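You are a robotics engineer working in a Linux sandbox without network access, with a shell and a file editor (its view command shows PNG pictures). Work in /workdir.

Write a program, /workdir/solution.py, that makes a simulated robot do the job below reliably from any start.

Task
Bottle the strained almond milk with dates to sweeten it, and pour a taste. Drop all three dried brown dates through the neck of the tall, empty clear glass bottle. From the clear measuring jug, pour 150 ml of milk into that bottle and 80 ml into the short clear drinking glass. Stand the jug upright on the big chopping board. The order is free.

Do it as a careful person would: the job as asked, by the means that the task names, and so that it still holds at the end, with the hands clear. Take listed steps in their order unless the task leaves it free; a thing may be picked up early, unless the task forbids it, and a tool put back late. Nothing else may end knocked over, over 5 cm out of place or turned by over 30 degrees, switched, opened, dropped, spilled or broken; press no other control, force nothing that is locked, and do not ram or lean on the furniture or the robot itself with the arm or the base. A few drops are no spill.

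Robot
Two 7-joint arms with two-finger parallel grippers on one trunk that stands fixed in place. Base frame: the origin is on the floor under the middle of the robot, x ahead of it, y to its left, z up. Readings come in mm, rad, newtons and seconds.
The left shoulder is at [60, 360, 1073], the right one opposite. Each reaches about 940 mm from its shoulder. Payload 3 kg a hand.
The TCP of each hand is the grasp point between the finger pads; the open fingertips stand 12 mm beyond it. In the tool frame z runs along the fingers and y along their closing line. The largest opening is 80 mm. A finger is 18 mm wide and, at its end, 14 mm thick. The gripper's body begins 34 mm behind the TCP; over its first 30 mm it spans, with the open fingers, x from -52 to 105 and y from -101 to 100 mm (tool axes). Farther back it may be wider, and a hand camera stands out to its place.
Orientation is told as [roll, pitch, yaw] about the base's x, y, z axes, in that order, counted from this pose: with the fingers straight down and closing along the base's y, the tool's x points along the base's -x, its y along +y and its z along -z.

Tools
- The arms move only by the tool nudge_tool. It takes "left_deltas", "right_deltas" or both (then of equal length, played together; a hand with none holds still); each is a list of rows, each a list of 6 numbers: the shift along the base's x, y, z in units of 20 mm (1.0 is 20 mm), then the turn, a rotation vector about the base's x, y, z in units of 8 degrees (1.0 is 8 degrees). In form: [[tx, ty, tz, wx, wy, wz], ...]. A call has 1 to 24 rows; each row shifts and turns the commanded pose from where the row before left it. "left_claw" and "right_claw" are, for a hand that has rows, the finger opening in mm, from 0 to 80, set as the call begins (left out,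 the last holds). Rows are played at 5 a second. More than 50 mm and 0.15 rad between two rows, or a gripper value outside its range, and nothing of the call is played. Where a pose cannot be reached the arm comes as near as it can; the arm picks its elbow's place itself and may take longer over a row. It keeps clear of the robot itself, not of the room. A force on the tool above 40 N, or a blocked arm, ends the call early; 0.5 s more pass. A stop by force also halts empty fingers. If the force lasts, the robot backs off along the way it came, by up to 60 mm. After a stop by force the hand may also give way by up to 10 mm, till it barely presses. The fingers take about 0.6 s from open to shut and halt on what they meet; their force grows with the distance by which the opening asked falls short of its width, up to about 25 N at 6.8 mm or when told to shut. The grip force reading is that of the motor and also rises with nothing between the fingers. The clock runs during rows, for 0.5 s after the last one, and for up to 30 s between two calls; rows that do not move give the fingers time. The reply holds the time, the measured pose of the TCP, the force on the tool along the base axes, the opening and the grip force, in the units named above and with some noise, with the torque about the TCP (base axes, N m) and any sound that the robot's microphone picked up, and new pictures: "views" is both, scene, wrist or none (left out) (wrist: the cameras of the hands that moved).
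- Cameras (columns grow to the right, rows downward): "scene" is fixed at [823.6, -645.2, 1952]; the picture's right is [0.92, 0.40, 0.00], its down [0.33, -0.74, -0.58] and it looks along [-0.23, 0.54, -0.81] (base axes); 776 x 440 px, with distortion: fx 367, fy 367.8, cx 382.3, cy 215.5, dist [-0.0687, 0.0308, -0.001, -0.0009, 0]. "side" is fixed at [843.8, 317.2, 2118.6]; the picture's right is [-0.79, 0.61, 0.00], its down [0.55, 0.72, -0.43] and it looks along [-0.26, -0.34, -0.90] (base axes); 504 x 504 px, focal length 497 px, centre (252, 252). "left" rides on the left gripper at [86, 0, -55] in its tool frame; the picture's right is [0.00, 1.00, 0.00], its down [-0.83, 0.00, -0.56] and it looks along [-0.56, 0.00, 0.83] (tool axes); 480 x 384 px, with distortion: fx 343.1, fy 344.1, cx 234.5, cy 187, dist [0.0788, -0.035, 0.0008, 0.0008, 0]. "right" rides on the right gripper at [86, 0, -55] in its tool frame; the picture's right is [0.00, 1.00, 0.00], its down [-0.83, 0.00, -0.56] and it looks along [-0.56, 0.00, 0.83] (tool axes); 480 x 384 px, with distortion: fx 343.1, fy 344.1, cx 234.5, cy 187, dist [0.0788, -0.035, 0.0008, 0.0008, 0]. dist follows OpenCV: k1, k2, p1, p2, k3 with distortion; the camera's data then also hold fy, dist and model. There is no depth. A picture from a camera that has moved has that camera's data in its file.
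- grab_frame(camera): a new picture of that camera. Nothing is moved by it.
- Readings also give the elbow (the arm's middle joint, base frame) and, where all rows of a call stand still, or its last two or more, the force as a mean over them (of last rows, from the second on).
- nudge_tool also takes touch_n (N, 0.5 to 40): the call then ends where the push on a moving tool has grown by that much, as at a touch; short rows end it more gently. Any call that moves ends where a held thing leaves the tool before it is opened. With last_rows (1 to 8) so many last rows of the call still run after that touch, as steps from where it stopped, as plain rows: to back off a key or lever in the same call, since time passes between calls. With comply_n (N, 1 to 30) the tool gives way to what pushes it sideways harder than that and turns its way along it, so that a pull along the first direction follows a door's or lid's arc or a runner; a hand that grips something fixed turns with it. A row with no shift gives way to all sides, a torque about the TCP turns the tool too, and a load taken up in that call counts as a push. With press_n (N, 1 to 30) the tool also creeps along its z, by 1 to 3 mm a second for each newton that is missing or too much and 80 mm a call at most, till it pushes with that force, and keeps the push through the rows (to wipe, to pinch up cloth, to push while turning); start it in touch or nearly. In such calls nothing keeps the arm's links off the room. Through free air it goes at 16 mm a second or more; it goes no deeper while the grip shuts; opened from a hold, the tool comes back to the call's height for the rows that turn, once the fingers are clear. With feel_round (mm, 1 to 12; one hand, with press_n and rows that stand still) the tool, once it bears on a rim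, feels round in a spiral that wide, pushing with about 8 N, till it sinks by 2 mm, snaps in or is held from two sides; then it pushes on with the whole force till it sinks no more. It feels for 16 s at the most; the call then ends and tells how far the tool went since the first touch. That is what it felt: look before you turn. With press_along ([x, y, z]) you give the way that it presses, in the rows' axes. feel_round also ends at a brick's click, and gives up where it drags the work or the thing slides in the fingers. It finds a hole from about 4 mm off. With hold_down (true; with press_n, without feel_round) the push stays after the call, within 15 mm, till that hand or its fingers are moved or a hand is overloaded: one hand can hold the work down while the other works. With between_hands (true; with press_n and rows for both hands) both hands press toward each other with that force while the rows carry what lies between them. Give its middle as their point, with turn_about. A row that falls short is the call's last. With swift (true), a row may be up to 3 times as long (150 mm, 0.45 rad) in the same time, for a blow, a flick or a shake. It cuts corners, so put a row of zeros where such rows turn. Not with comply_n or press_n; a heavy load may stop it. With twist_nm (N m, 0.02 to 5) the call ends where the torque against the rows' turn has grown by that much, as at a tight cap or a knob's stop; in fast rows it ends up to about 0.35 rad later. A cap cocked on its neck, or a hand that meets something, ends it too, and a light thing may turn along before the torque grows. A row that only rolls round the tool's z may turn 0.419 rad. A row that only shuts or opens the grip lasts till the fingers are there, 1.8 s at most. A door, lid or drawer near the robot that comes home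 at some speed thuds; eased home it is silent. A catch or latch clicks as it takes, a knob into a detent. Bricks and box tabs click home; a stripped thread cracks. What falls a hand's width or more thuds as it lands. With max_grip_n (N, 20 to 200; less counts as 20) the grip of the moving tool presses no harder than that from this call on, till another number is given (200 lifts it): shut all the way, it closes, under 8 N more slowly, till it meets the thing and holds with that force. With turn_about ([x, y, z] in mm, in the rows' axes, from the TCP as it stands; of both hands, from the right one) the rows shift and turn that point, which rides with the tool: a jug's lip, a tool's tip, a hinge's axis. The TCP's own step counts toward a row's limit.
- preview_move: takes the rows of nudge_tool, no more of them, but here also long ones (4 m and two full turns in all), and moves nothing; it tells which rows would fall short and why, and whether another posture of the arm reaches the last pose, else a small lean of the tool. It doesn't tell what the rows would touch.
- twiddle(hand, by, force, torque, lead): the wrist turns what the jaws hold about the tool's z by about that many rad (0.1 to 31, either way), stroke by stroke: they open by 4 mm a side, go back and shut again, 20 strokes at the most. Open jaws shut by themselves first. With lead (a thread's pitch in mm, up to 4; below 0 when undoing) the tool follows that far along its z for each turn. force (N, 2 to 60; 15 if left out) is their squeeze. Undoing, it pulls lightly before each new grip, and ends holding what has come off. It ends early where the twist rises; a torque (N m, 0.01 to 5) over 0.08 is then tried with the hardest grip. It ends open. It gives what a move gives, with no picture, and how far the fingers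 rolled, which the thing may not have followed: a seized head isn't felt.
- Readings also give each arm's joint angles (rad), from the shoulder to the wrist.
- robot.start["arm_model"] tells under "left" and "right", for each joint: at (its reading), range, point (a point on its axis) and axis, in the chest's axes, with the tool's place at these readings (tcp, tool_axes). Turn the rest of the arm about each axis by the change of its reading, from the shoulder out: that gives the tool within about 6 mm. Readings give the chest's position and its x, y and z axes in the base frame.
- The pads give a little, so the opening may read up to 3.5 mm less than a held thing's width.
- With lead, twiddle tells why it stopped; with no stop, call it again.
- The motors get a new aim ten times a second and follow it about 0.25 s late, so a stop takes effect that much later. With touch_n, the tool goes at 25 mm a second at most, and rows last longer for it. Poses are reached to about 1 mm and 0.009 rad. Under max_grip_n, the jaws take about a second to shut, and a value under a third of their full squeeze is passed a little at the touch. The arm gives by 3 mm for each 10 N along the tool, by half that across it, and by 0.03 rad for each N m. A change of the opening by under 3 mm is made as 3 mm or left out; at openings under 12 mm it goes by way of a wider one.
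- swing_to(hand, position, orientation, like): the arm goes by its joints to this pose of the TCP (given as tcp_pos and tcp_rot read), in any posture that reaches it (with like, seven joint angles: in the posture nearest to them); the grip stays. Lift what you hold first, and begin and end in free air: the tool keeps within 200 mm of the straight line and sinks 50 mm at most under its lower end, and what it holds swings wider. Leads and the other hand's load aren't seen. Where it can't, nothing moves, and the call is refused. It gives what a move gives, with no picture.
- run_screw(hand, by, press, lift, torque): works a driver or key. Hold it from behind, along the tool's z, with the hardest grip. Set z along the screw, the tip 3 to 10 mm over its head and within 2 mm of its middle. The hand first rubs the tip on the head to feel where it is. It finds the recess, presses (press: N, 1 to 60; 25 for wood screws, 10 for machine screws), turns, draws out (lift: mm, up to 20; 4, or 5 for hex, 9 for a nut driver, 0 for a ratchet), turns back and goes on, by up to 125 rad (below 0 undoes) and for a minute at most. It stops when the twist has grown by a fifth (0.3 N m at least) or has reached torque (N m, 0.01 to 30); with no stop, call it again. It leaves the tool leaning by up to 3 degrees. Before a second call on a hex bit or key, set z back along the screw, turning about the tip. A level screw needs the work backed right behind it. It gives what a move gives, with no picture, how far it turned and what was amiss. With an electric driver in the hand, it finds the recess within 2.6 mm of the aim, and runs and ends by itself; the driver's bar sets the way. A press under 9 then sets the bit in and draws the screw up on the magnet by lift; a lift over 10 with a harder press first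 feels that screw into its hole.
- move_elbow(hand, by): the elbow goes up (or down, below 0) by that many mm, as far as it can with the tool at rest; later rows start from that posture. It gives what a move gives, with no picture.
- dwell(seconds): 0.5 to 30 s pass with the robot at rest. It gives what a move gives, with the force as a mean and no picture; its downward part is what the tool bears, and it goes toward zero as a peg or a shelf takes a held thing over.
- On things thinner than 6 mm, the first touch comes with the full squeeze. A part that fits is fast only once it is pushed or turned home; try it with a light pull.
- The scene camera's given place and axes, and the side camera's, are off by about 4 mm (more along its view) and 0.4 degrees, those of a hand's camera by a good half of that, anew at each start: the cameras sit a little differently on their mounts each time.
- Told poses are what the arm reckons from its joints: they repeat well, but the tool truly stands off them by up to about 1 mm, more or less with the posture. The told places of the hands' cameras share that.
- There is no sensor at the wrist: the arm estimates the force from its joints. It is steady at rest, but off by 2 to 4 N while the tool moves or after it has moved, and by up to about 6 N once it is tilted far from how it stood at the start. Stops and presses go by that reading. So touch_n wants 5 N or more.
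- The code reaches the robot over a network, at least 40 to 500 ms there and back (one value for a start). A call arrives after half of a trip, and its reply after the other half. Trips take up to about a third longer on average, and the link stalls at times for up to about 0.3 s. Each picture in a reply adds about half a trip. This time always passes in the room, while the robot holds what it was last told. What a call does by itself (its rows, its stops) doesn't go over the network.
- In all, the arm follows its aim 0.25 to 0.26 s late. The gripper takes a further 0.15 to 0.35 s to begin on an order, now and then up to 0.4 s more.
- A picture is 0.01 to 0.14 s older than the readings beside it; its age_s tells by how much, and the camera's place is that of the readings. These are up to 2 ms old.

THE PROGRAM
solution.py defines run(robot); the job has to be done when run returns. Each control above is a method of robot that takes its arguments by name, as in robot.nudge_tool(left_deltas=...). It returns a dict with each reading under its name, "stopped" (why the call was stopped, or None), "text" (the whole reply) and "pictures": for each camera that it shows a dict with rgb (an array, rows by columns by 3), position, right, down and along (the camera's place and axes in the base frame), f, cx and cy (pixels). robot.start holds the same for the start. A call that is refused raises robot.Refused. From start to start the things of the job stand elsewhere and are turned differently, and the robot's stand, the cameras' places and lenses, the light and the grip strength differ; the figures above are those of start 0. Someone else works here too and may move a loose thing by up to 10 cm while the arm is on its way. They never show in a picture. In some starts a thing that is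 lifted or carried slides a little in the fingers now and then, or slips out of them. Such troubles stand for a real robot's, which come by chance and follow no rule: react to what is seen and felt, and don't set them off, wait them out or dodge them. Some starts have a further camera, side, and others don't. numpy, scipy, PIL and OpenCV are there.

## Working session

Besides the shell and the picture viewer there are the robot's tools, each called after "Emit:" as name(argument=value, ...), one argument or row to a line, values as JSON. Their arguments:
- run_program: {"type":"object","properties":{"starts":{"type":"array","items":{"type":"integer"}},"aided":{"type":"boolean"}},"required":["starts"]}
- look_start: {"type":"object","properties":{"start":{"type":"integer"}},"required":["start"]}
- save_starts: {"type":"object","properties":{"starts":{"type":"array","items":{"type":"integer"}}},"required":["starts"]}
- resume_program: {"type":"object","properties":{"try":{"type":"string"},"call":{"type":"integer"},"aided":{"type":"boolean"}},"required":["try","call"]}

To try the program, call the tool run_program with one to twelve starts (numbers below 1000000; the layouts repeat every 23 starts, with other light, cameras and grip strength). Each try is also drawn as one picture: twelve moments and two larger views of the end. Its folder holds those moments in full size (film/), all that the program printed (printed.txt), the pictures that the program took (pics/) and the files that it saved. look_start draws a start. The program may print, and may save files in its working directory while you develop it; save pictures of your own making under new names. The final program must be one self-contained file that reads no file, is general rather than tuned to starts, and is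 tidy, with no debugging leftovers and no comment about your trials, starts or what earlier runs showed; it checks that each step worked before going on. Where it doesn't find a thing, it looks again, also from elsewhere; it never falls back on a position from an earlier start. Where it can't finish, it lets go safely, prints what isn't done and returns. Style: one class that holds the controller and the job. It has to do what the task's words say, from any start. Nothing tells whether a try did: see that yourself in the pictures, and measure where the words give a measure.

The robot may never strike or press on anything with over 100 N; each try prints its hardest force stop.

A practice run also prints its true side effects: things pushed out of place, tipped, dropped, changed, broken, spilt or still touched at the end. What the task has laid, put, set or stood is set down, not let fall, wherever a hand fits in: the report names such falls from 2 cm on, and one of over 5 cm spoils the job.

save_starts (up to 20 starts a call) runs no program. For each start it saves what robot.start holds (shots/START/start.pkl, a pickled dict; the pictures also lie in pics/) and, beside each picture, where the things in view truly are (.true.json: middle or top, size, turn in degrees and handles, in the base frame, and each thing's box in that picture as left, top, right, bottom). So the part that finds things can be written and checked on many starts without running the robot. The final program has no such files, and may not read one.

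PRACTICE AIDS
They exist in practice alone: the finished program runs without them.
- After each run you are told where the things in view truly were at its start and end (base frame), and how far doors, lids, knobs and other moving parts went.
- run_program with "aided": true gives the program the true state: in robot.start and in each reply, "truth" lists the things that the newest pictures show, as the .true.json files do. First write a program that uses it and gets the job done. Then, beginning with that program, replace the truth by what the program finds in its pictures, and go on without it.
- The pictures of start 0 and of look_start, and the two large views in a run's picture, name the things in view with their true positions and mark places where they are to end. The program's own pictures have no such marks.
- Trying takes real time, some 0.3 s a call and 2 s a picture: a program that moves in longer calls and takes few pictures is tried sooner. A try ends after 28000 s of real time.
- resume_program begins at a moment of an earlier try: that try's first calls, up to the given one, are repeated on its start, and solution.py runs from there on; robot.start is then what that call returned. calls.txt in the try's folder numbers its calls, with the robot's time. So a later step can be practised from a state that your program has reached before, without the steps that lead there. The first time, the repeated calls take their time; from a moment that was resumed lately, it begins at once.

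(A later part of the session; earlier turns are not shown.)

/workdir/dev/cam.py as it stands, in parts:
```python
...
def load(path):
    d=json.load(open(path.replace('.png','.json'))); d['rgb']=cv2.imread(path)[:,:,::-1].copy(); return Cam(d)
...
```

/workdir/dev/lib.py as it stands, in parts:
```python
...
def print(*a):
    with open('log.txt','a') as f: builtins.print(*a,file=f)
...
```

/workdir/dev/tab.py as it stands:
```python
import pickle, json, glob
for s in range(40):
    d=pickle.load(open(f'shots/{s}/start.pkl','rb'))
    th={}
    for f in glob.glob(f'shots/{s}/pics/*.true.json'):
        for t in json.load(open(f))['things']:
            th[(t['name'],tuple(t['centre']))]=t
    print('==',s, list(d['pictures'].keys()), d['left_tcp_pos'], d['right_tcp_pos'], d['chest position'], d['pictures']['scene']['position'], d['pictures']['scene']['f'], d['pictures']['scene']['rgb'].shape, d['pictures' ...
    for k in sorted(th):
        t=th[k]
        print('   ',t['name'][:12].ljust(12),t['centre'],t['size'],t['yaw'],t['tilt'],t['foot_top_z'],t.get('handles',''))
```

```bash
cd /workdir/dev; cat src/h_jug.py; cat hooks/log.py hooks/stub.py hooks/exp_job.py
```

```text
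    # ------------------------------------------------------------------------------ taking the jug

    def mouth(self, name):
        return self.things[name] + (0, 0, HULL[name][-1][1])

    def standing_jug(self):
        return pose(self.things["jug"], self.jug_heading)

    def approach(self, hand, grasp):
        """Ways from over the jug down to the grasps: a high pose, a close one and the grasp."""
        close = grasp @ pose((0, 0, -45))
        top = shifted(close, along(bearing(self.arms[hand].shoulder - close[..., :3, 3]), 15, 60))
        return np.stack([top, close, grasp], -3)

    def take_jug(self, hands):
        """Gets the jug by its handle into one of the hands, turning it first where the handle is out of reach."""
        grips = tool(HANDLE, 0, [75, 80, 70])
        for _ in range(10):
            for hand in hands:
                self.rise(hand)
                paths = self.approach(hand, self.standing_jug() @ grips)
                lifted = shifted(paths[:, 2:], along(bearing(self.arms[hand].shoulder - self.things["jug"]), 20, 110))
                ranking = self.plan(hand, np.concatenate([paths, lifted], 1), [0, 0.5, 0.3], tries=16,
                                    floor=LOW, ignore=["jug"], other=False)
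                if ranking:
                    break
            else:
                self.turn_jug(self.nearest_hands(self.things["jug"])[0])
                continue
            self.make_way(OTHER[hand], ranking[0][2])
            index = self.enter(hand, paths, ranking)
            if index is not None and self.grasp_jug(hand, grips[index], 56, (18, 26)) and self.lift_jug():
                return True
        return False

    def grasp_jug(self, hand, grip, opening, widths):
        """From the high pose, looks at the jug once more, goes down and shuts the fingers on it."""
        if self.width(hand) < 75:
            self.fingers(hand, 80)
        if not self.confirm("jug", self.photo(hand)):
            return False
        path = self.approach(hand, self.standing_jug() @ grip)
        if self.follow(hand, path[1], **{hand + "_claw": opening}) and self.follow(hand, path[2], touch_n=12):
            if widths[0] < self.fingers(hand, 0, max_grip_n=200) < widths[1]:
                self.holder, self.grip = hand, grip
                return True
        self.let_go(hand, opening)
        return False

    def let_go(self, hand, opening):
        """Opens the fingers, draws the hand back from the jug and sees where that stands now."""
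        self.fingers(hand, opening)
        self.holder = None
        self.follow(hand, self.approach(hand, self.aim[hand])[1::-1], speed=60)
        self.fingers(hand, 80)
        self.confirm("jug", self.photo(hand))

    def lift_jug(self):
        """Raises the jug clear of the low things; where it slips out, the hand lets go."""
        hand = self.holder
        inward = bearing(self.arms[hand].shoulder - self.things["jug"])
        lifted = shifted(self.aim[hand], [(0, 0, 30), along(inward, 15, LOW + 25 - self.things["jug"][2])])
        if self.follow(hand, lifted[0], speed=25) and self.follow(hand, lifted[1], speed=50) and self.holds_jug():
            return True
        if self.holds_jug():
            self.follow(hand, self.standing_jug() @ self.grip, touch_n=8)
        self.let_go(hand, 56)
        return False

    def holds_jug(self):
        return self.holder is not None and self.width(self.holder) > 16

    def turn_jug(self, hand):
        """Pinches the jug's wall and turns the jug just off the table, so that its handle comes nearer."""
        jug, shoulder = self.things["jug"], self.arms[hand].shoulder
        inward = bearing(shoulder - jug)
        draw = self.random
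        count = 1200
        side = draw.choice([-1, 1], count)
        grips = (pose(yaw=draw.choice([-1, 1], count) * draw.uniform(30, 140, count))
                 @ tool(PINCH, 90 * side, draw.uniform(58, 122, count), WALL_SLOPE * side))
        shift = along(inward + draw.uniform(-40, 40, count), draw.choice([0, 0, 40, 80], count), 0)
        turn = wrap(inward + 180 + draw.uniform(-100, 100, count) - self.jug_heading)
        share = np.linspace(0, 1, 7)
        moves = pose(jug + (0, 0, 6) + share[:, None] * shift[:, None], self.jug_heading + share * turn[:, None])
        wrist = (moves[:, -1] @ tool(HANDLE, 0, 75) @ pose((0, 0, -210)))[:, :3, 3]
        costs = (np.maximum(np.linalg.norm(wrist - shoulder, axis=1) - 715, 0) / 12 + np.abs(turn) / 150
                 + np.linalg.norm(shift, axis=1) / 50 + 6 * (1 + grips[:, 2, 2]))
        skin = place(moves, JUG_SKIN)
        for name, thing in self.things.items():
            if name != "jug":
                gap = np.linalg.norm(skin[..., :2] - thing[:2], axis=-1).min(2) - HULL[name][0][0]
                costs += 100 * (gap[:, 1:].min(1) < np.minimum(gap[:, 0], 15))
        paths = np.concatenate([self.approach(hand, self.standing_jug() @ grips), moves @ grips[:, None]], 1)
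        self.retire(OTHER[hand])
        ranking = self.plan(hand, paths, costs, tries=2, floor=LOW, ignore=["jug"])
        index = self.enter(hand, paths, [entry for entry in ranking if entry[0] < 100])
        if index is None or not self.grasp_jug(hand, grips[index], 36, (0.5, 12)):
            return
        way = self.standing_jug() @ np.linalg.inv(pose(jug, bearing(moves[index, 0, :3, 0]))) @ moves[index] @ self.grip
        if self.follow(hand, way, speed=40, spin=20):
            self.follow(hand, shifted(way[-1], (0, 0, -6)), touch_n=10)
        standing = self.aim[hand] @ np.linalg.inv(self.grip)
        self.things["jug"], self.jug_heading = np.r_[standing[:2, 3], jug[2]], bearing(standing[:3, 0])
        self.let_go(hand, 36)

    # ------------------------------------------------------------------------------ carrying it

    def jug_key(self):
        """The held jug as: its spout's x, y and z, its heading and its tilt."""
        jug = self.aim[self.holder] @ np.linalg.inv(self.grip)
        tilt = np.degrees(np.arctan2(-jug[2, 0], jug[2, 2]))
        return np.r_[place(jug, SPOUT[None])[0], bearing(jug[:3, 1]) - 90, tilt]

    def plan_carry(self, ends, costs, floor=LOW):
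        """Ranks ways of the held jug to the first of each row of keys and on through the others.

        Returns (cost, keys from here on, joints along them), the best first.
        """
        here, shoulder = self.jug_key(), self.arms[self.holder].shoulder
        index, winding, side, lean = grid(range(len(ends)), [-360, 0, 360], [0, -140, 140], [0.5, 1.2])
        index = index.astype(int)
        turn = wrap(ends[index, 0, 3] - here[3]) + winding
        index, turn, side, lean = (values[np.abs(turn) < 290] for values in (index, turn, side, lean))
        ends = ends[index]
        ends[..., 3] = (here[3] + turn)[:, None]
        up = here.copy()
        if here[4] < 20:
            inward = shoulder - here[:3]
            up[:3] += along(bearing(inward), 20 * (np.linalg.norm(inward) > 600), max(CARRY - here[2], 0))
        via = (up + ends[:, 0]) / 2
        via[:, :3] += along(bearing(ends[:, 0] - up) + 90, side)
        via[:, 2], via[:, 4] = np.maximum(via[:, 2], CARRY), np.minimum(via[:, 4] * lean, FIRST_TILT)
        keys = np.concatenate([np.stack(np.broadcast_arrays(here, up, via), 1), ends], 1)
        steps = np.concatenate([keys[:, 1:2], between(keys[:, 1:4], 7)[:, 1:], between(keys[:, 3:], 2)[:, 1:]], 1)
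        ranking = self.plan(self.holder, jug_poses(steps) @ self.grip, costs[index] + np.abs(side) / 300,
                            floor=floor, other=False)
        return [(cost, keys[i], joints) for cost, i, joints in ranking]

    def reachable(self, keys):
        """Asks the robot whether it can lead the held jug through the keys."""
        poses = jug_poses(between(keys, 24 // (len(keys) - 1))) @ self.grip
        shift, turn = difference(poses[:-1], poses[1:])
        rows = np.c_[shift / 20, np.degrees(turn) / 8].tolist()
        return "fall short" not in self.robot.preview_move(**{self.holder + "_deltas": rows})["text"]

    def carry(self, keys, speed=100.0, spin=25.0, **options):
        """Leads the held jug from where it is through the keys."""
        keys = np.vstack([self.jug_key(), keys])
        keys[0, 3] = keys[1, 3] + wrap(keys[0, 3] - keys[1, 3])
        way = [key for a, b in zip(keys, keys[1:])
               for key in between(np.array([a, b]), int(np.abs(b - a)[3:].max() / 10) + 1)[1:]]
        return self.follow(self.holder, jug_poses(np.array(way)) @ self.grip, speed, spin, **options)

    def stand_jug(self, taker=None):
        """Sets the jug on a free part of the board; with a taker, so that this hand can take its handle."""
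        hand = self.holder
        self.update_board()
        spots, headings, costs = self.standing_places(hand, taker)
        ends = np.zeros((len(spots), 3, 5))
        ends[..., :3] = (spots + along(headings, SPOUT[0], SPOUT[2]))[:, None]
        ends[:, 0, 2], ends[:, 1, 2] = CARRY, LOW + 20 + SPOUT[2]
        ends[..., 3] = headings[:, None]
        for _, keys, joints in self.plan_carry(ends, costs, BOARD - 20)[:8]:
            self.make_way(OTHER[hand], joints)
            if not self.reachable(keys):
                continue
            if not self.carry(np.vstack([keys[1:-1], keys[-1] + (0, 0, 15, 0, 0)])):
                return False
            self.carry(keys[-1] - (0, 0, 2, 0, 0), speed=12, touch_n=7)
            standing = self.aim[hand] @ np.linalg.inv(self.grip)
            self.things["jug"], self.jug_heading = np.r_[standing[:2, 3], BOARD], keys[-1, 3]
            self.let_go(hand, 56)
            return True
        return False

    def standing_places(self, hand, taker):
        """Places and headings of the jug with its body and handle over the bare board, and their costs."""
        clear = ndimage.distance_transform_edt(self.free_board) * MAP_STEP
        cells = np.argwhere(clear > 72)
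        cells = cells[self.random.integers(len(cells), size=1500)] if len(cells) else cells
        spots = np.c_[MAP_ORIGIN + MAP_STEP * cells, np.full(len(cells), BOARD)]
        headings = self.random.uniform(-180, 180, len(spots))
        costs = np.maximum(110 - clear[tuple(cells.T)], 0) / 20
        for user in {hand, taker or hand}:
            wrist = (pose(spots, headings) @ tool(HANDLE, 0, 75) @ pose((0, 0, -210)))[:, :3, 3]
            costs += np.maximum(np.linalg.norm(wrist - self.arms[user].shoulder, axis=1) - 700, 0) / 15
        for offset in (0, -100, -170):
            apart = np.linalg.norm((spots + along(headings, offset) - self.things["bottle"])[:, :2], axis=1)
            costs += np.maximum(150 - apart, 0) / 20
        best = np.argsort(costs + self.random.uniform(0, 1.5, len(costs)))[:90]
        return spots[best], headings[best], costs[best]

    # ------------------------------------------------------------------------------ pouring

    def pour_key(self, name, heading, tilt):
        """The jug with its spout over a vessel, and its belly clear of the low things."""
        belly = SPOUT[2] * np.cos(np.radians(tilt)) - 22 * np.sin(np.radians(tilt))
        x, y, z = self.mouth(name) + along(heading, -SHORT[name], OVER)
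        return np.array([x, y, max(z, LOW + 10 + belly), heading, tilt])

    def waiting_key(self, name, heading):
        """The jug beside a vessel, ready to come over it."""
        x, y, z = self.mouth(name) + along(heading, -45, 28)
        return np.array([x, y, max(z, CARRY - 50), heading, FIRST_TILT - 2])

    def in_sight(self, name, watching, busy):
        """Whether the pouring arm leaves the view of a vessel's foot and mouth free."""
        eye = (watching @ CAMERA)[:3, 3]
        points = between(np.array([self.things[name], eye, self.mouth(name)]), 12)
        centres, radii = arm_balls(self.arms[self.holder], busy, HAND_BALLS)
        return (np.linalg.norm(centres[..., None, :] - points, axis=-1).min(-1) - radii).min() > 15

    def bring_jug(self, name):
        """Brings the jug up to a vessel, with the other hand watching from the side.

        Returns the jug's heading and the watcher's first picture, or None where this hand can't pour there.
        """
        watcher = OTHER[self.holder]
        self.confirm(name, self.look_at(watcher, self.mouth(name) - (0, 0, 70), (58, 45, 32), (320, 400, 480), name))
        headings = np.arange(0, 360, 15.0)
        ends = [[self.waiting_key(name, heading)] + [self.pour_key(name, heading, tilt) for tilt in (self.dry_tilt, 82)]
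                for heading in headings]
        height, dips, distances = WATCH[name]
        across = np.r_[25:180:15, -25:-180:-15]
        options = {}
        for cost, keys, joints in self.plan_carry(np.array(ends), np.zeros(len(headings))):
            heading = keys[-1, 3]
            if heading not in options and len(options) < 8:
                paths, ranking = self.viewpoints(watcher, self.things[name] + (0, 0, height), dips, distances, name,
                                                 heading + across, ((np.abs(across) - 95) / 45) ** 2, other=False)
                ranking = [entry for entry in ranking[:100] if self.gap_along(watcher, entry[2][0], joints[-5:]) > 30
                           and self.in_sight(name, paths[entry[1], 0], joints[-5:])]
                options[heading] = (cost + (ranking[0][0] if ranking else np.inf), keys, joints, paths, ranking)
        for cost, keys, joints, paths, ranking in sorted(options.values(), key=lambda option: option[0]):
            self.make_way(watcher, joints)
            if ranking and self.reachable(keys):
                view = self.look_from(watcher, paths, ranking) if self.carry(keys[1:4]) else None
                return None if view is None else (keys[-1, 3], view)
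        return None
import builtins, pickle, time as _time
np.set_printoptions(precision=2, suppress=True, linewidth=200)
def log(*a):
    with open('log.txt','a') as f: builtins.print(*a,file=f)
class Spy:
    """robot wrapper: logs stops, keeps the truth"""
    def __init__(s,r):
        s.t0=_time.time(); s.r=r; s.start=r.start; s.Refused=r.Refused; s.n=0; s.truth={}; s.shots=[]; s.t=0; s.note(r.start); s.tag=''
    def note(s,rep):
        by={}
        for t in rep.get('truth',[]): by.setdefault(t['name'],[]).append(t)
        s.truth.update(by); s.t=rep.get('time_s',s.t)
    def __getattr__(s,name):
        f=getattr(s.r,name)
        def call(**kw):
            if s.n>520 or _time.time()-s.t0>4500: raise SystemError('call budget')
            try: rep=f(**kw)
            except s.Refused as e:
                log('   REFUSED',name,str(e)[:200]); raise
            s.n+=1; s.note(rep)
            if rep.get('stopped'): log(f'   [{s.n} t={s.t}] STOP',name,rep['stopped'])
            extra=[l for l in rep['text'].split('\n') if 'sound' in l or 'short' in l]
            if extra: log(f'   [{s.n} t={s.t}]',str(extra)[:300])
            return rep
        return call
def true_jug(spy):
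    t=spy.truth['measuring jug'][0]; c=np.array(t['centre'])-along(t['yaw'],17); return np.r_[c[:2],c[2]-72],wrap(t['yaw']+180),t['tilt']
def true_things(spy):
    b=spy.truth['glass bottle'][0]['centre']; g=spy.truth['drinking glass'][0]['centre']
    return {'bottle':np.array([b[0],b[1],920.]),'glass':np.array([g[0],g[1],900.]),'jug':true_jug(spy)[0]}
def view_of(picture,mount): return picture
_photo=Job.photo
def photo(s,hand):
    import inspect
    rep=s.robot.grab_frame(camera=hand); st=inspect.stack()
    s.robot.shots.append(dict(tag='/'.join(f.function for f in st[1:4]),hand=hand,taken=rep.get('taken'),truth=dict(s.robot.truth),tcp={h:s.tcp(h) for h in HANDS},width=s.width(hand),holder=s.holder,grip=s.grip,t=s.robot.t,note=s.robot.tag))
    return view_of(rep['pictures'][hand],s.mount[hand])
Job.photo=photo
def t_dates(s): return [np.r_[t['centre'][:2],928.,t['yaw']] for t in s.robot.truth['dried date'] if np.hypot(*(np.array(t['centre'][:2])-s.things['bottle'][:2]))>45]
def confirm(s,name,view):
    if view is None: return False
    new=true_things(s.robot)[name]; d=np.linalg.norm(new-s.things[name]); s.things[name]=new
    if name=='jug': _,s.jug_heading,tilt=true_jug(s.robot); log('   jug',new,s.jug_heading,tilt)
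    if d>6: log('MOVED',name,d)
    return d<=6
Job.confirm=confirm
def find_date_near(s,view,date):
    D=t_dates(s)
    if not D: return None
    d=min(D,key=lambda d:np.linalg.norm(d[:2]-date[:2])); d[3]=date[3]+wrap(2*(d[3]-date[3]))/2
    if np.linalg.norm(d[:2]-date[:2])>4: log('MOVED date',d,date)
    return d
Job.find_date_near=find_date_near
Job.date_arrived=lambda s,a,b: (log('   dates',[t['centre'] for t in s.robot.truth['dried date']]),True)[1]
def update_dates(s): s.robot.grab_frame(camera='scene'); s.dates=t_dates(s)
Job.update_dates=update_dates
def update_board(s):
    s.look_at(OTHER[s.holder],np.array(s.robot.truth['big chopping board'][0]['centre']),(68,58,48),(480,540))
    b=s.robot.truth['big chopping board'][0]; B=np.linalg.inv(pose(b['centre'],b['yaw']))
    P=np.stack(np.meshgrid(*[MAP_ORIGIN[i]+MAP_STEP*np.arange(MAP_SHAPE[i]) for i in (0,1)],[920.],indexing='ij'),-1)[:,:,0]
    L=P@B[:3,:3].T+B[:3,3]; free=(abs(L[...,0])<220)&(abs(L[...,1])<280)
    for (x,y,r) in ((190,182,32),(145,119,46),(3,-175,45),(-63,-135,25),(-80,-215,45),(-150,-177,50)): free&=np.hypot(L[...,0]-x,L[...,1]-y)>r
    s.free_board=free
Job.update_board=update_board
def survey(s):
    s.things=true_things(s.robot); _,s.jug_heading,_=true_jug(s.robot)
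    off=np.array(s.robot.truth['big chopping board'][0]['centre'][:2])
    for hand,side in (('left',1),('right',-1)):
        for x,aside in ((780,0),(560,-35*side)): s.look_at(hand,np.array([x,170*side,950.]),(62,52),(450,),aside=aside)
    if 'funnel' in s.robot.truth: s.things['funnel']=np.r_[s.robot.truth['funnel'][0]['centre'][:2],900.]
    else: log('no funnel truth')
Job.survey=survey
def wrapm(name):
    f=getattr(Job,name)
    def g(s,*a,**k):
        t=_time.time(); r=f(s,*a,**k)
        log(f'[{s.robot.n} t={s.robot.t}] {name}',[x for x in a if isinstance(x,str)],'->',(round(r[0]) if name=='bring_jug' and r else str(r[0] if isinstance(r,tuple) else r)[:20]),'%.1fs'%(_time.time()-t)); return r
    setattr(Job,name,g)
for n in ('pick_date','drop_date','take_jug','grasp_jug','turn_jug','lift_jug','bring_jug','stand_jug','retire'): wrapm(n)
_arr=Job.arrived
def arrived(s,hand,target):
    r=_arr(s,hand,target)
    if not r: log('   not arrived',hand,*difference(s.tcp(hand),target),s.joints(hand))
    return r
Job.arrived=arrived
_route=Job.route
def route(s,hand,goal):
    r=_route(s,hand,goal)
    if r is None: log('   no route',hand,s.joints(hand),goal)
    return r
Job.route=route
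_reach=Job.reachable
def reachable(s,keys):
    r=_reach(s,keys)
    if not r: log('   preview says no',keys[-1])
    return r
Job.reachable=reachable
_fing=Job.fingers
def fingers(s,hand,w,**o):
    if int(s.robot.start['left_tcp_pos'][0]*10)%2: o={}
    r=_fing(s,hand,w,**o)
    if w<20: log('   fingers',hand,w,r,s.state[hand+'_finger_force'],o)
    return r
Job.fingers=fingers
def run(robot):
    spy=Spy(robot); j=Job(spy)
    try:
        j.survey(); j.bottle_dates()
        hands=['left','right']; todo=['bottle','glass']; tilt=FIRST_TILT
        for k in range(3):
            if not j.take_jug(hands): return
            for name in list(todo):
                h=j.bring_jug(name)
                if not j.holds_jug(): log('LOST'); return
                if h is None: continue
                h=h[0]
                w=OTHER[j.holder]; log('   q',j.joints(j.holder),j.joints(w),'true',true_jug(spy),'believed',j.jug_key())
                j.carry(j.pour_key(name,h,j.dry_tilt)); spy.tag=name+' over'; j.photo(w)
                first=len(todo)==2; span=12 if name=='bottle' else 6
                for t in (np.arange(57,57+span+1,3.)+(spy.t*10%7)/4 if first else j.dry_tilt+6+np.arange(3,span+1,3.)):
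                    j.carry(j.pour_key(name,h,t),spin=6); j.state=spy.dwell(seconds=2.5); spy.tag=f'{name} {t}'; j.photo(w)
                log('   q',j.joints(j.holder),'true',true_jug(spy),'believed',j.jug_key())
                j.dry_tilt=t-6
                j.carry(j.pour_key(name,h,t-15)); j.state=spy.dwell(seconds=2); spy.tag=name+' done'; j.photo(w); j.carry(j.waiting_key(name,h)); todo.remove(name); spy.tag=''
                if not j.holds_jug(): log('LOST'); return
            hands=[OTHER[j.holder]]
            if not j.stand_jug(hands[0] if todo else None): return
            if not todo: break
        for h in HANDS: j.retire(h)
    finally:
        pickle.dump(spy.shots,open('shots.pkl','wb'))
```

```bash
cd /workdir/dev; cat env.py; echo ------; cat t10.py; echo ------; cat t11.py; echo ------; cat t15.py; echo -----; cat build.py; ls ../runs | tail -40; python3 tab.py | head -40
```

```text
import glob,os,sys,json,pickle,time
exec(''.join(open(f).read() for f in sorted(glob.glob('/workdir/dev/src/*.py'))))
from data import pic,shots
np.set_printoptions(precision=2,suppress=True,linewidth=200)
def start(n): return pickle.load(open(f'/workdir/shots/{n}/start.pkl','rb'))
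def tcp_of(st,h):
    r,p,y=np.degrees(st[h+'_tcp_rot']); return pose(st[h+'_tcp_pos'],y,p,r)@DOWN
def t_jug(tr):
    t=tr['measuring jug'][0]; c=np.array(t['centre'])-along(t['yaw'],17); return np.r_[c[:2],c[2]-72,wrap(t['yaw']+180)]
RUNS=[os.path.basename(r) for r in sorted(glob.glob('/workdir/runs/01[57]_*'))]
def labelled(r):
    f=f'/tmp/lab_{r}.pkl'
    if os.path.exists(f): return pickle.load(open(f,'rb'))
    S=shots(r)
    for h in HANDS:
        m=np.median([mount_of(view_of(pic(s['file'])),s['tcp'][h],s['width'])[0] for s in S if s['hand']==h and s['width']>78][:8],0)
        for s in S:
            if s['hand']==h: s['mount']=m
    pickle.dump(S,open(f,'wb')); return S
def V(s): return view_of(pic(s['file']),s['mount'])
def t_pos(s,name):
    tr=s['truth']
    if name=='jug': return t_jug(tr)[:3]
    return np.r_[tr[{'bottle':'glass bottle','glass':'drinking glass','funnel':'funnel'}[name]][0]['centre'][:2],FLOOR[name]]
def inview(v,p,m=10):
    c,r=project(v,np.array(p,float)); return np.all((c>m)&(c<480-m)&(r>m)&(r<330))
------
from env import *
def first_views(r):
    S=labelled(r); vs=[]
    for h in HANDS:
        m=[s['mount'] for s in S if s['hand']==h][0]; vs.append(view_of(pic(f'/workdir/runs/{r}/pics/000_{h}.png'),m))
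    return S,vs+[V(s) for s in S if 'survey' in s['tag']]
if __name__=='__main__':
  for r in RUNS[int(sys.argv[1])::2]:
    S,vs=first_views(r); tr=[s for s in S if 'survey' in s['tag']][-1]; t0=time.time()
    fixed=[view_of(pic(f'/workdir/runs/{r}/pics/000_scene.png'))]
    B,q=find_board(vs+fixed); b=tr['truth']['big chopping board'][0]
    o=f"{r[-2:]} board {(B[:2,3]-b['centre'][:2]).round()} {wrap(2*(bearing(B[:3,0])-b['yaw']-90))/2:.0f} {q:.2f}"
    f=find_funnel(vs+fixed); o+=f" fun {None if f is None else (f-t_pos(tr,'funnel'))[:2].round() if 'funnel' in tr['truth'] else '?'}"
    x,y=grid(np.arange(320,1050,7),np.arange(-480,480,7)); P=np.c_[x,y,0*x+BOARD]; L=place(np.linalg.inv(B),P); P[:,2]=np.where((abs(L[:,:2])<BOARD_SIZE/2).all(1),BOARD,TABLE)
    for n in ('bottle','jug','glass'):
        p,h,l=find_vessel(vs,n,P); o+=f"\n   {n} {(p-t_pos(tr,n)).round(1)} {'' if h is None else round(wrap(h-t_jug(tr['truth'])[3]),1)} {np.round(l,2)}"
    print(o,'%.0fs'%(time.time()-t0),flush=True)
------
from env import *
from t10 import first_views
res={}
def near(p,r=28,s=4):
    x,y=grid(*[np.arange(-r,r+1,s)]*2); return p+np.c_[x,y,0*x]
rng=np.random.default_rng(0)
for r in RUNS[int(sys.argv[1])::2]:
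    S=labelled(r)
    for s in S:
        tag=s['tag']; tr=s['truth']
        if 'measuring jug' in tr and tr['measuring jug'][0]['tilt']>3 and not s['holder']: continue
        name=None
        if tag.startswith('grasp_jug') or tag.startswith('let_go'): name='jug'; k=tag.split('/')[0]
        elif 'drop_date' in tag: name='bottle'; k='drop '+tag.split('/')[0]
        elif 'bring_jug' in tag:
            v=V(s); d={n:np.linalg.norm(np.cross(t_pos(s,n)+(0,0,100)-v.eye,v.axes[2])) for n in('bottle','glass')}; name=min(d,key=d.get); k='bring '+name+' '+tag.split('/')[1]
        if name and len(sys.argv)<3:
            v=V(s); p0=t_pos(s,name)
            if name=='jug': p0[2]=TABLE if abs(p0[2]-TABLE)<5 else BOARD if abs(p0[2]-BOARD)<5 else np.nan
            if np.isnan(p0[2]): continue
            h0=t_jug(tr)[3]; t0=time.time()
            p,h,l=find_vessel([v],name,near(p0+np.r_[rng.uniform(-8,8,2),0]),h0 if name=='jug' else None)
            e=pose(yaw=-bearing(p0-v.eye))[:3,:3]@(p-p0)
            res.setdefault(k,[]).append([e[0],e[1],wrap(h-h0) if name=='jug' else 0,l[0],time.time()-t0])
            if np.hypot(*e[:2])>4.5 or l[0]<.42 or abs(res[k][-1][2])>4: print('  !',s['file'][14:],k,np.round(res[k][-1],2))
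        if 'pick_date' in tag or 'survey' in tag:
            v=V(s); b=t_pos(s,'bottle'); D=[np.r_[t['centre'][:2],928,t['yaw']] for t in tr['dried date'] if np.hypot(*(t['centre'][:2]-b[:2]))>45]
            if 'pick' in tag:
                T=s['tcp'][s['hand']]; d=min(D,key=lambda d:np.linalg.norm(d[:2]-T[:2,3]-(20,0))); D=[d]; t0=time.time()
                F=find_dates(v,d[:3]+(3,-2,0),60,0.6); k='date hi' if T[2,3]>1050 else 'date lo'
            else:
                t0=time.time(); F=find_dates(v,np.r_[tr['big chopping board'][0]['centre'][:2],928],400,1.4); k='date survey'
                D=[d for d in D if inview(v,d[:3],20)]
                for f in F:
                    if (abs(place(np.linalg.inv(pose(tr['big chopping board'][0]['centre'],tr['big chopping board'][0]['yaw'])),f[None,:3])[0,:2])>(270,210)[::-1]).any() or np.hypot(*(f[:2]-b[:2]))<55: continue
                    if all(np.hypot(*(f[:2]-t['centre'][:2]))>10 for t in tr['dried date']): print('  false',s['file'][14:],f)
            for d in D:
                f=[f for f in F if np.linalg.norm(f[:2]-d[:2])<12]
                if not f: print('  miss',s['file'][14:],k,d); continue
                f=f[0]; e=pose(yaw=-bearing(d[:3]-v.eye))[:3,:3]@(f[:3]-d[:3]); res.setdefault(k,[]).append([e[0],e[1],wrap(2*(f[3]-d[3]))/2,f[4],time.time()-t0])
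for k,a in sorted(res.items()):
    a=np.array(a); print(f'{k:28s}',len(a),'mean',a.mean(0),'sd',a.std(0)[:4],'max',abs(a).max(0)[:4])
------
from env import *
from t13 import series
C=[]
for name in ('bottle','glass'):
  for r in RUNS:
    x=series(r,name)
    if x is None: continue
    p,S,e=x; C.append((name,r,p,[(pic(s['file']),s['mount']) for s in S]))
pickle.dump(C,open('/tmp/pour.pkl','wb'))
-----
import sys,glob
src=sorted(glob.glob('/workdir/dev/src/*.py'))
out=''.join(open(f).read() for f in src)
for f in sys.argv[1:]: out+='\n\n'+open('/workdir/dev/hooks/'+f+'.py').read()
open('/workdir/solution.py','w').write(out)
007_start21
008_start21
009_start0
009_start1
009_start13
009_start18
009_start21
010_start21
011_start0
012_start15
013_start0
013_start15
013_start2
014_start22
015_start25
015_start27
015_start28
015_start29
015_start30
015_start32
015_start35
015_start37
015_start38
015_start40
015_start42
015_start43
016_start32
017_start23
017_start26
017_start31
017_start33
017_start34
017_start36
017_start39
017_start41
017_start44
017_start47
017_start51
017_start53
018_start44Traceback (most recent call last):
  File "/workdir/dev/tab.py", line 3, in <module>
    d=pickle.load(open(f'shots/{s}/start.pkl','rb'))
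                  ~~~~^^^^^^^^^^^^^^^^^^^^^^^^^^^^^
FileNotFoundError: [Errno 2] No such file or directory: 'shots/0/start.pkl'
```

View /workdir/start0/pics/000_scene.png

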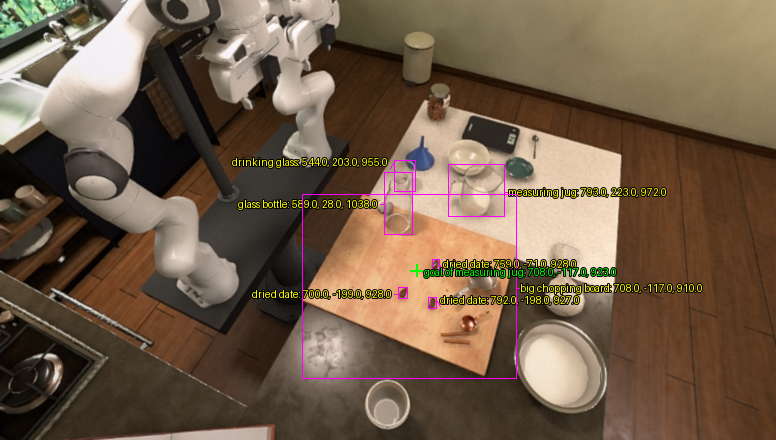

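```bash
cd /workdir; python3 dev/tab.py | head -30; cd dev; (timeout 400 python3 t10.py 0 > /tmp/t10a.txt &  timeout 400 python3 t10.py 1 > /tmp/t10b.txt; wait); head -24 /tmp/t10a.txt
```

```text
== 0 ['scene', 'right', 'left', 'side'] [322.3, 94.2, 1437.8] [313.5, -121.3, 1472.3] [-0.1, -0.2, 1073.1] [ 823.6 -645.2 1952. ] 367.0 (440, 776, 3) 343.1 (384, 480, 3)
    big chopping [708.0, -117.0, 910.0] [440.0, 560.0, 20.0] 90.0 0 [900.0, 920.0] 
    dried date   [700.0, -199.0, 928.0] [40.0, 20.0, 17.0] 90.0 10 [916.0, 940.0] 
    dried date   [759.0, -71.0, 928.0] [40.0, 20.0, 17.0] 90.0 11 [916.0, 940.0] 
    dried date   [792.0, -198.0, 927.0] [40.0, 20.0, 17.0] 91.0 15 [913.0, 941.0] 
    drinking gla [544.0, 203.0, 955.0] [72.0, 70.0, 109.0] -172.0 0 [900.0, 1009.0] 
    glass bottle [589.0, 28.0, 1038.0] [88.0, 88.0, 236.0] 90.0 0 [920.0, 1156.0] 
    measuring ju [793.0, 223.0, 972.0] [173.0, 120.0, 145.0] -160.0 0 [900.0, 1045.0] [[718.0, 196.0, 980.0]]
== 1 ['scene', 'right', 'left', 'side'] [385.4, 142.5, 1413.4] [431.0, -222.7, 1389.5] [-0.1, -0.0, 1073.1] [1036.1  650.3 1815.4] 517.2 (440, 776, 3) 343.1 (384, 480, 3)
    big chopping [708.0, -117.0, 910.0] [440.0, 560.0, 20.0] 90.0 0 [900.0, 920.0] 
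    dried date   [700.0, -199.0, 928.0] [40.0, 20.0, 17.0] 90.0 10 [916.0, 940.0] 
    dried date   [759.0, -71.0, 928.0] [40.0, 20.0, 17.0] 90.0 11 [916.0, 940.0] 
    dried date   [792.0, -198.0, 927.0] [40.0, 20.0, 17.0] 91.0 15 [913.0, 941.0] 
    drinking gla [514.0, 200.0, 955.0] [72.0, 70.0, 109.0] -32.0 0 [900.0, 1009.0] 
    glass bottle [589.0, 28.0, 1038.0] [88.0, 88.0, 236.0] 90.0 0 [920.0, 1156.0] 
    measuring ju [746.0, 205.0, 972.0] [173.0, 120.0, 145.0] 163.0 0 [900.0, 1045.0] [[669.0, 228.0, 980.0]]
== 2 ['scene', 'right', 'left', 'side'] [451.6, 177.7, 1366.8] [402.8, -270.1, 1416.8] [0.1, -0.0, 1073.0] [1062.8  711.2 2226.1] 562.0 (440, 776, 3) 343.1 (384, 480, 3)
    big chopping [706.0, -204.0, 910.0] [440.0, 560.0, 20.0] 89.0 0 [900.0, 920.0] 
    dried date   [696.0, -285.0, 928.0] [40.0, 20.0, 17.0] 88.0 10 [916.0, 940.0] 
    dried date   [759.0, -160.0, 928.0] [40.0, 20.0, 17.0] 89.0 11 [915.0, 940.0] 
    dried date   [787.0, -288.0, 927.0] [40.0, 20.0, 17.0] 89.0 15 [913.0, 941.0] 
    drinking gla [586.0, 187.0, 955.0] [72.0, 70.0, 109.0] 110.0 0 [900.0, 1009.0] 
    glass bottle [592.0, -55.0, 1038.0] [88.0, 88.0, 236.0] 88.0 0 [920.0, 1156.0] 
    measuring ju [721.0, 190.0, 972.0] [173.0, 120.0, 145.0] 90.0 0 [900.0, 1045.0] [[721.0, 270.0, 980.0]]
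== 3 ['scene', 'right', 'left', 'side'] [300.8, 149.6, 1483.2] [381.5, -151.8, 1430.3] [0.0, -0.0, 1073.0] [ 412.8  741.7 1776. ] 510.2 (440, 776, 3) 343.1 (384, 480, 3)
    big chopping [708.0, -117.0, 910.0] [440.0, 560.0, 20.0] 90.0 0 [900.0, 920.0] 
    dried date   [700.0, -199.0, 928.0] [40.0, 20.0, 17.0] 90.0 10 [916.0, 940.0] 
    dried date   [759.0, -71.0, 928.0] [40.0, 20.0, 17.0] 90.0 11 [916.0, 940.0] 
    dried date   [792.0, -198.0, 927.0] [40.0, 20.0, 17.0] 91.0 15 [913.0, 941.0] 
    drinking gla [585.0, 216.0, 955.0] [72.0, 70.0, 109.0] 23.0 0 [900.0, 1009.0] 
25 board [-2. -0.] 89 1.21 fun [  3. -12.]
   bottle [ 0.1 -0.5  0. ]  [0.52 0.6  0.1  0.35 0.4  0.5 ]
   jug [1.6 0.2 0. ] -0.5 [0.72 0.35 0.73 0.66 0.08 0.08]
   glass [ 0.9 -1.1  0. ]  [0.56 0.16 0.49 0.62 0.   0.49] 4s
28 board [-2.  3.] 90 1.12 fun [  9. -13.]
   bottle [-2.6 -1.8  0. ]  [0.32 0.69 0.   0.2  0.72 0.53]
   jug [ 0.7 -0.5  0. ] 0.2 [0.69 0.03 0.74 0.78 0.   0.07]
   glass [ -12.4 -466.4   20. ]  [0.06 0.   0.   0.   0.   0.58] 4s
30 board [-0. -2.] 90 1.07 fun [ -8. -14.]
   bottle [ 1.6 -2.1  0. ]  [0.51 0.61 0.09 0.41 0.37 0.59]
   jug [0.6 1.1 0. ] 1.2 [0.62 0.34 0.72 0.57 0.1  0.03]
   glass [0.9 0.1 0. ]  [0.62 0.26 0.07 0.59 0.   0.28] 4s
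35 board [-5.  1.] 90 1.15 fun [ -5. -13.]
   bottle [-0.5 -0.2  0. ]  [0.59 0.58 0.35 0.53 0.18 0.44]
   jug [-0.6  1.4  0. ] 3.5 [0.6  0.29 0.68 0.11 0.04 0.02]
   glass [-0.4 -0.6  0. ]  [0.73 0.26 0.71 0.66 0.   0.4 ] 4s
38 board [-4.  1.] -90 1.14 fun [-17. -16.]
   bottle [-0.1  0.8  0. ]  [0.66 0.4  0.67 0.57 0.19 0.34]
   jug [ 3.5 -0.1  0. ] 2.5 [0.58 0.16 0.66 0.3  0.15 0.  ]
   glass [0.  0.4 0. ]  [ 0.59 -0.    0.7   0.67  0.    0.23] 4s
42 board [-2.  6.] 89 1.12 fun [-4. -6.]
   bottle [-0.4 -1.2  0. ]  [0.62 0.54 0.25 0.41 0.1  0.52]
   jug [0.7 0.3 0. ] 0.2 [0.73 0.5  0.76 0.72 0.05 0.12]
   glass [-0.1 -1.8  0. ]  [0.73 0.47 0.47 0.61 0.   0.17] 4sTraceback (most recent call last):
  File "/workdir/dev/tab.py", line 11, in <module>
    print('   ',t['name'][:12].ljust(12),t['centre'],t['size'],t['yaw'],t['tilt'],t['foot_top_z'],t.get('handles',''))
    ~~~~~^^^^^^^^^^^^^^^^^^^^^^^^^^^^^^^^^^^^^^^^^^^^^^^^^^^^^^^^^^^^^^^^^^^^^^^^^^^^^^^^^^^^^^^^^^^^^^^^^^^^^^^^^^^^^
BrokenPipeError: [Errno 32] Broken pipe
```

```bash
cd /workdir/dev; cat view.py; cat data.py; cat t13.py | head -40; cat fake.py
```

```text
import sys,glob,cv2,numpy as np
# view.py out cols scale files...
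out,cols,sc=sys.argv[1],int(sys.argv[2]),float(sys.argv[3]); fs=sys.argv[4:]
ims=[]
for f in fs:
    im=cv2.imread(f); im=cv2.resize(im,None,fx=sc,fy=sc,interpolation=cv2.INTER_CUBIC if sc>1 else cv2.INTER_AREA)
    cv2.putText(im,'/'.join(f.split('/')[-3:]).replace('/pics','').replace('.png',''),(4,14),0,0.45,(0,255,0),1); ims.append(im)
h=max(i.shape[0] for i in ims); w=max(i.shape[1] for i in ims)
ims=[cv2.copyMakeBorder(i,0,h-i.shape[0],0,w-i.shape[1],0) for i in ims]
while len(ims)%cols: ims.append(np.zeros_like(ims[0]))
cv2.imwrite(out,np.vstack([np.hstack(ims[i:i+cols]) for i in range(0,len(ims),cols)]))
"""labelled pictures of a run: list of dicts (meta + picture)"""
import pickle,glob,json,os,numpy as np,cv2
def pic(png):
    d=json.load(open(png[:-4]+'.json')); d['rgb']=cv2.imread(png)[...,::-1].copy(); d['file']=png; return d
def shots(run):
    S=pickle.load(open(f'/workdir/runs/{run}/shots.pkl','rb'))
    F=[f for f in sorted(glob.glob(f'/workdir/runs/{run}/pics/*.png')) if not os.path.basename(f).startswith('000_') and ('left' in f or 'right' in f)]
    assert len(F)==len(S),(len(F),len(S))
    for s,f in zip(S,F): s['file']=f; s['run']=run; assert s['hand'] in os.path.basename(f)
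    return S
from env import *
def near(p,r=12,s=4):
    x,y=grid(*[np.arange(-r,r+1,s)]*2); return p+np.c_[x,y,0*x]
def series(r,name):
    S=labelled(r); idx=[i for i,s in enumerate(S) if s['note'].startswith(name)]
    if not idx: return None
    vs=[V(S[i]) for i in (idx[0]-2,idx[0]-1)]
    p,_,l=find_vessel(vs,name,near(t_pos(S[idx[0]],name)))
    return p,[S[i] for i in idx],p-t_pos(S[idx[0]],name)
if __name__=='__main__':
  name=sys.argv[1]; R={'bottle':41,'glass':29.5}[name]; rows=[]
  for r in RUNS[12:]:
    p,S,e=series(r,name); print(r,e); ims=[]
    for s in ([S[0],S[2],S[3],S[-2],S[-1]] if name=='bottle' else [S[0],S[1],S[2],S[-2],S[-1]]):
        v=V(s); A,Z=np.meshgrid(np.linspace(-85,85,150),np.arange(75,-10,-.5))
        P=p+along(bearing(v.eye-p)+np.degrees(np.arcsin(A/86)),R,Z); im=sample(v,P); im=np.clip(im*200/np.percentile(im,97),0,255)[...,::-1].astype(np.uint8).copy()
        for z in range(0,70,10): cv2.line(im,(0,(75-z)*2),(5,(75-z)*2),(0,0,255),1)
        ims.append(im)
    cv2.putText(ims[0],r[-2:],(8,12),0,0.4,(0,255,0),1); rows.append(np.hstack(ims))
  cv2.imwrite('v.png' if name=='bottle' else 'v2.png',np.hstack([np.vstack(rows[:6]),np.vstack(rows[6:])]))
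import sys,os,json,glob,pickle,time
import numpy as np
src=open('/workdir/solution.py').read(); exec(src)
class Fake:
    class Refused(Exception): pass
    def __init__(s,n,jitter=0):
        s.start=pickle.load(open(f'/workdir/shots/{n}/start.pkl','rb')); th={}
        for f in glob.glob(f'/workdir/shots/{n}/pics/*.true.json'):
            for t in json.load(open(f))['things']: th[(t['name'],tuple(t['centre']))]=t
        s.th=list(th.values()); s.t=0
        bx=[t for t in s.th if 'board' in t['name']][0]
        off={2:(0,-50),4:(0,-50),6:(50,0),8:(-50,-50),9:(0,50),10:(-50,-50),13:(-50,-50),15:(50,50),17:(0,-50),18:(0,-50),19:(-50,-50),20:(50,50),5:(0,50)}.get(n%23,(0,0))
        s.th.append(dict(name='funnel',centre=[555+off[0],368+off[1],962],yaw=90,tilt=0))
        if jitter:
            r=np.random.default_rng(jitter*100+n); R={'dried date':22,'glass bottle':48,'measuring jug':85,'drinking glass':40,'funnel':65}
            for t in s.th:
                if t['name'] in R and t['name']!='funnel' and r.random()<0.4:
                    for k in range(50):
                        c=np.array(t['centre'])+along(r.uniform(0,360),r.uniform(40,100))
                        L=np.linalg.inv(pose(bx['centre'],bx['yaw']))@np.r_[c,1]; e=max(abs(L[0])-220,abs(L[1])-280)
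                        ok=(e<-R[t['name']]) if t['name'] in('dried date','glass bottle') else e>R[t['name']]*.7 and c[0]>380
                        if ok and all(np.hypot(*(c-u['centre'])[:2])>R[t['name']]+R[u['name']] for u in s.th if u is not t and u['name'] in R):
                            t['centre']=list(c); t['yaw']+=r.uniform(-30,30); break
        s.arms={h:arm_of(s.start,h) for h in HANDS}; s.q={h:np.array(s.start[h+'_joint angles']) for h in HANDS}
        s.aim={h:forward(s.arms[h],s.q[h])[0] for h in HANDS}; s.w={h:80. for h in HANDS}; s.held={h:None for h in HANDS}; s.start['truth']=s.th; s.start.update(s.rep())
    def rep(s,**k):
        r=dict(stopped=None,text='',truth=s.th,time_s=round(s.t,1),pictures={c:{} for c in('left','right','scene')},**k)
        for h in HANDS:
            T=forward(s.arms[h],s.q[h])[0]; r[h+'_tcp_pos']=T[:3,3]; r[h+'_tcp_rot']=angles_of(T@DOWN); r[h+'_joint angles']=s.q[h]; r[h+'_width']=s.w[h]; r[h+'_finger_force']=5. if s.held[h] else 0.
            if s.held[h]:
                t,G=s.held[h]; O=T@G; t['centre']=list(O[:3,3].round(1)); t['yaw']=float(bearing(O[:3,1])-90)
        return r
    def nudge_tool(s,**k):
        for h in HANDS:
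            if h+'_deltas' not in k: continue
            if h+'_claw' in k:
                w=k[h+'_claw']; T=s.aim[h]
                if w>25 and s.held[h]:
                    t=s.held[h][0]; s.held[h]=None
                    if 'date' in t['name']: t['centre'][2]=938
                s.w[h]=w
                if w<20:
                    for t in s.th:
                        d=np.linalg.norm(T[:3,3]-t['centre'])
                        if 'date' in t['name'] and d<15: s.w[h]=17.5
                        elif 'jug' in t['name'] and d<105: s.w[h]=22 if (np.linalg.inv(pose(t['centre'],t['yaw']))@T)[0,3]>45 else 4.5
                        else: continue
                        s.held[h]=(t,np.linalg.inv(T)@pose(t['centre'],t['yaw']))
            s.t+=.6
            for row in k[h+'_deltas']:
                row=np.array(row,float); assert np.linalg.norm(row[:3])<=2.5 and np.linalg.norm(row[3:])*8<=8.59
                s.t+=.2
                if not row.any(): continue
                T=shifted(s.aim[h],row[:3]*20); T[:3,:3]=Rotation.from_rotvec(row[3:]*8,degrees=True).as_matrix()@T[:3,:3]; s.aim[h]=T
                q,ok=inverse(s.arms[h],T[None],s.q[h][None],5); s.q[h]=q[0]
                if not ok[0]: s.aim[h]=forward(s.arms[h],q[0])[0]; break
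        return s.rep()
    def swing_to(s,hand,position,orientation,like):
        r,p,y=np.degrees(orientation); T=pose(position,y,p,r)@DOWN; q,ok=inverse(s.arms[hand],T[None],np.array([like]),6); s.q[hand]=q[0]; s.aim[hand]=T; s.t+=2.5; return s.rep()
    def preview_move(s,**k): assert len(list(k.values())[0])<=24; return dict(text='every row is in reach',stopped=None)
    def grab_frame(s,camera): return s.rep()
    def dwell(s,seconds): s.t+=seconds; return s.rep()
if __name__=='__main__':
    jit=int(os.environ.get('JIT',0))
    for n in map(int,sys.argv[1:]):
        d=f'/tmp/fake/{jit}_{n}'; os.makedirs(d,exist_ok=True); os.chdir(d); open('log.txt','w'); t=time.time(); f=Fake(n,jit)
        try: run(f)
        except Exception as e:
            import traceback; traceback.print_exc()
        L=open('log.txt').read().split('\n')
        o=[l.split('] ',1)[1].rsplit(' ',1)[0].replace("['",'').replace("']",'').replace(' -> ',':').replace(' []','').replace('_jug','')[:22] for l in L if l.startswith('[') and any(k in l for k in('turn_jug','bring','stand','take_jug','False','None')) and 'retire' not in l]
        print(n,'cpu %.0f sim %.0f'%(time.time()-t,f.t),'drops',sum('drop_date' in l and 'True' in l for l in L),'noroute',sum('no route' in l for l in L),'notarr',sum('not arr' in l for l in L),' | '.join(o),flush=True)
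```

```bash
cd /workdir; cat > dev/tab2.py <<'E'
import json,glob,pickle,numpy as np
for s in range(23):
    th={}
    for f in glob.glob(f'/workdir/shots/{s}/pics/*.true.json'):
        for t in json.load(open(f))['things']: th.setdefault(t['name'],{})[tuple(t['centre'])]=t
    g=lambda n:[ (int(t['centre'][0]),int(t['centre'][1]),int(t['yaw'])) for t in th.get(n,{}).values()]
    print(s,'board',*g('big chopping board'),'bottle',g('glass bottle')[0][:2],'glass',g('drinking glass')[0][:2],'jug',*g('measuring jug'),'dates',[d[:2] for d in g('dried date')])
E
python3 dev/tab2.py; cd dev; python3 view.py v.png 3 0.8 ../runs/017_start51/pics/000_left.png ../runs/017_start51/pics/000_right.png $(ls ../runs/017_start51/pics/*.png | grep -v 000_ | head -4)
```

```text
0 board (708, -117, 90) bottle (589, 28) glass (544, 203) jug (793, 223, -160) dates [(700, -199), (792, -198), (759, -71)]
1 board (708, -117, 90) bottle (589, 28) glass (514, 200) jug (746, 205, 163) dates [(700, -199), (792, -198), (759, -71)]
2 board (706, -204, 89) bottle (592, -55) glass (586, 187) jug (721, 190, 90) dates [(696, -285), (787, -288), (759, -160)]
3 board (708, -117, 90) bottle (589, 28) glass (585, 216) jug (764, 212, -172) dates [(700, -199), (792, -198), (759, -71)]
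4 board (708, -167, 90) bottle (589, -22) glass (616, 141) jug (761, 148, -177) dates [(700, -249), (792, -248), (759, -121)]
5 board (550, -103, -85) bottle (679, -239) glass (382, 275) jug (701, 254, -21) dates [(552, -21), (461, -28), (502, -152)]
6 board (758, -117, 90) bottle (639, 28) glass (644, 222) jug (873, 208, 179) dates [(750, -199), (842, -198), (809, -71)]
7 board (730, -153, 105) bottle (578, -42) glass (545, 230) jug (771, 240, 90) dates [(743, -234), (831, -211), (768, -96)]
8 board (651, -182, 93) bottle (525, -43) glass (510, 159) jug (840, 189, -158) dates [(648, -264), (739, -259), (700, -134)]
9 board (708, -67, 90) bottle (589, 78) glass (543, 274) jug (860, 249, 176) dates [(701, -148), (792, -148), (759, -21)]
10 board (661, -158, 97) bottle (526, -28) glass (473, 155) jug (744, 213, 154) dates [(663, -240), (754, -229), (706, -107)]
11 board (708, -117, 90) bottle (589, 28) glass (525, 223) jug (770, 216, 149) dates [(700, -199), (792, -198), (759, -71)]
12 board (708, -117, 90) bottle (589, 28) glass (602, 170) jug (912, 225, 79) dates [(700, -199), (792, -198), (759, -71)]
13 board (658, -167, 90) bottle (539, -22) glass (464, 139) jug (739, 173, -177) dates [(650, -249), (742, -248), (709, -121)]
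14 board (730, -116, 93) bottle (606, 24) glass (667, 182) jug (819, 215, -6) dates [(726, -198), (817, -194), (779, -68)]
15 board (758, -67, 90) bottle (639, 78) glass (670, 233) jug (872, 264, -23) dates [(750, -149), (842, -148), (809, -21)]
16 board (708, -117, 90) bottle (589, 28) glass (483, 182) jug (877, 224, -158) dates [(700, -199), (792, -198), (759, -71)]
17 board (708, -167, 90) bottle (589, -22) glass (530, 146) jug (870, 165, -99) dates [(700, -249), (792, -248), (759, -121)]
18 board (688, -173, 85) bottle (583, -18) glass (590, 174) jug (778, 243, 178) dates [(673, -254), (764, -262), (743, -132)]
19 board (640, -168, 95) bottle (510, -32) glass (525, 153) jug (671, 190, 90) dates [(639, -250), (729, -243), (687, -119)]
20 board (758, -67, 90) bottle (639, 78) glass (626, 260) jug (771, 290, 90) dates [(750, -149), (842, -148), (809, -21)]
21 board (708, -117, 90) bottle (589, 28) glass (509, 162) jug (747, 218, -175) dates [(700, -199), (792, -198), (759, -71)]
22 board (708, -117, 90) bottle (589, 28) glass (610, 230) jug (939, 235, -96) dates [(701, -198), (792, -198), (759, -71)]
```

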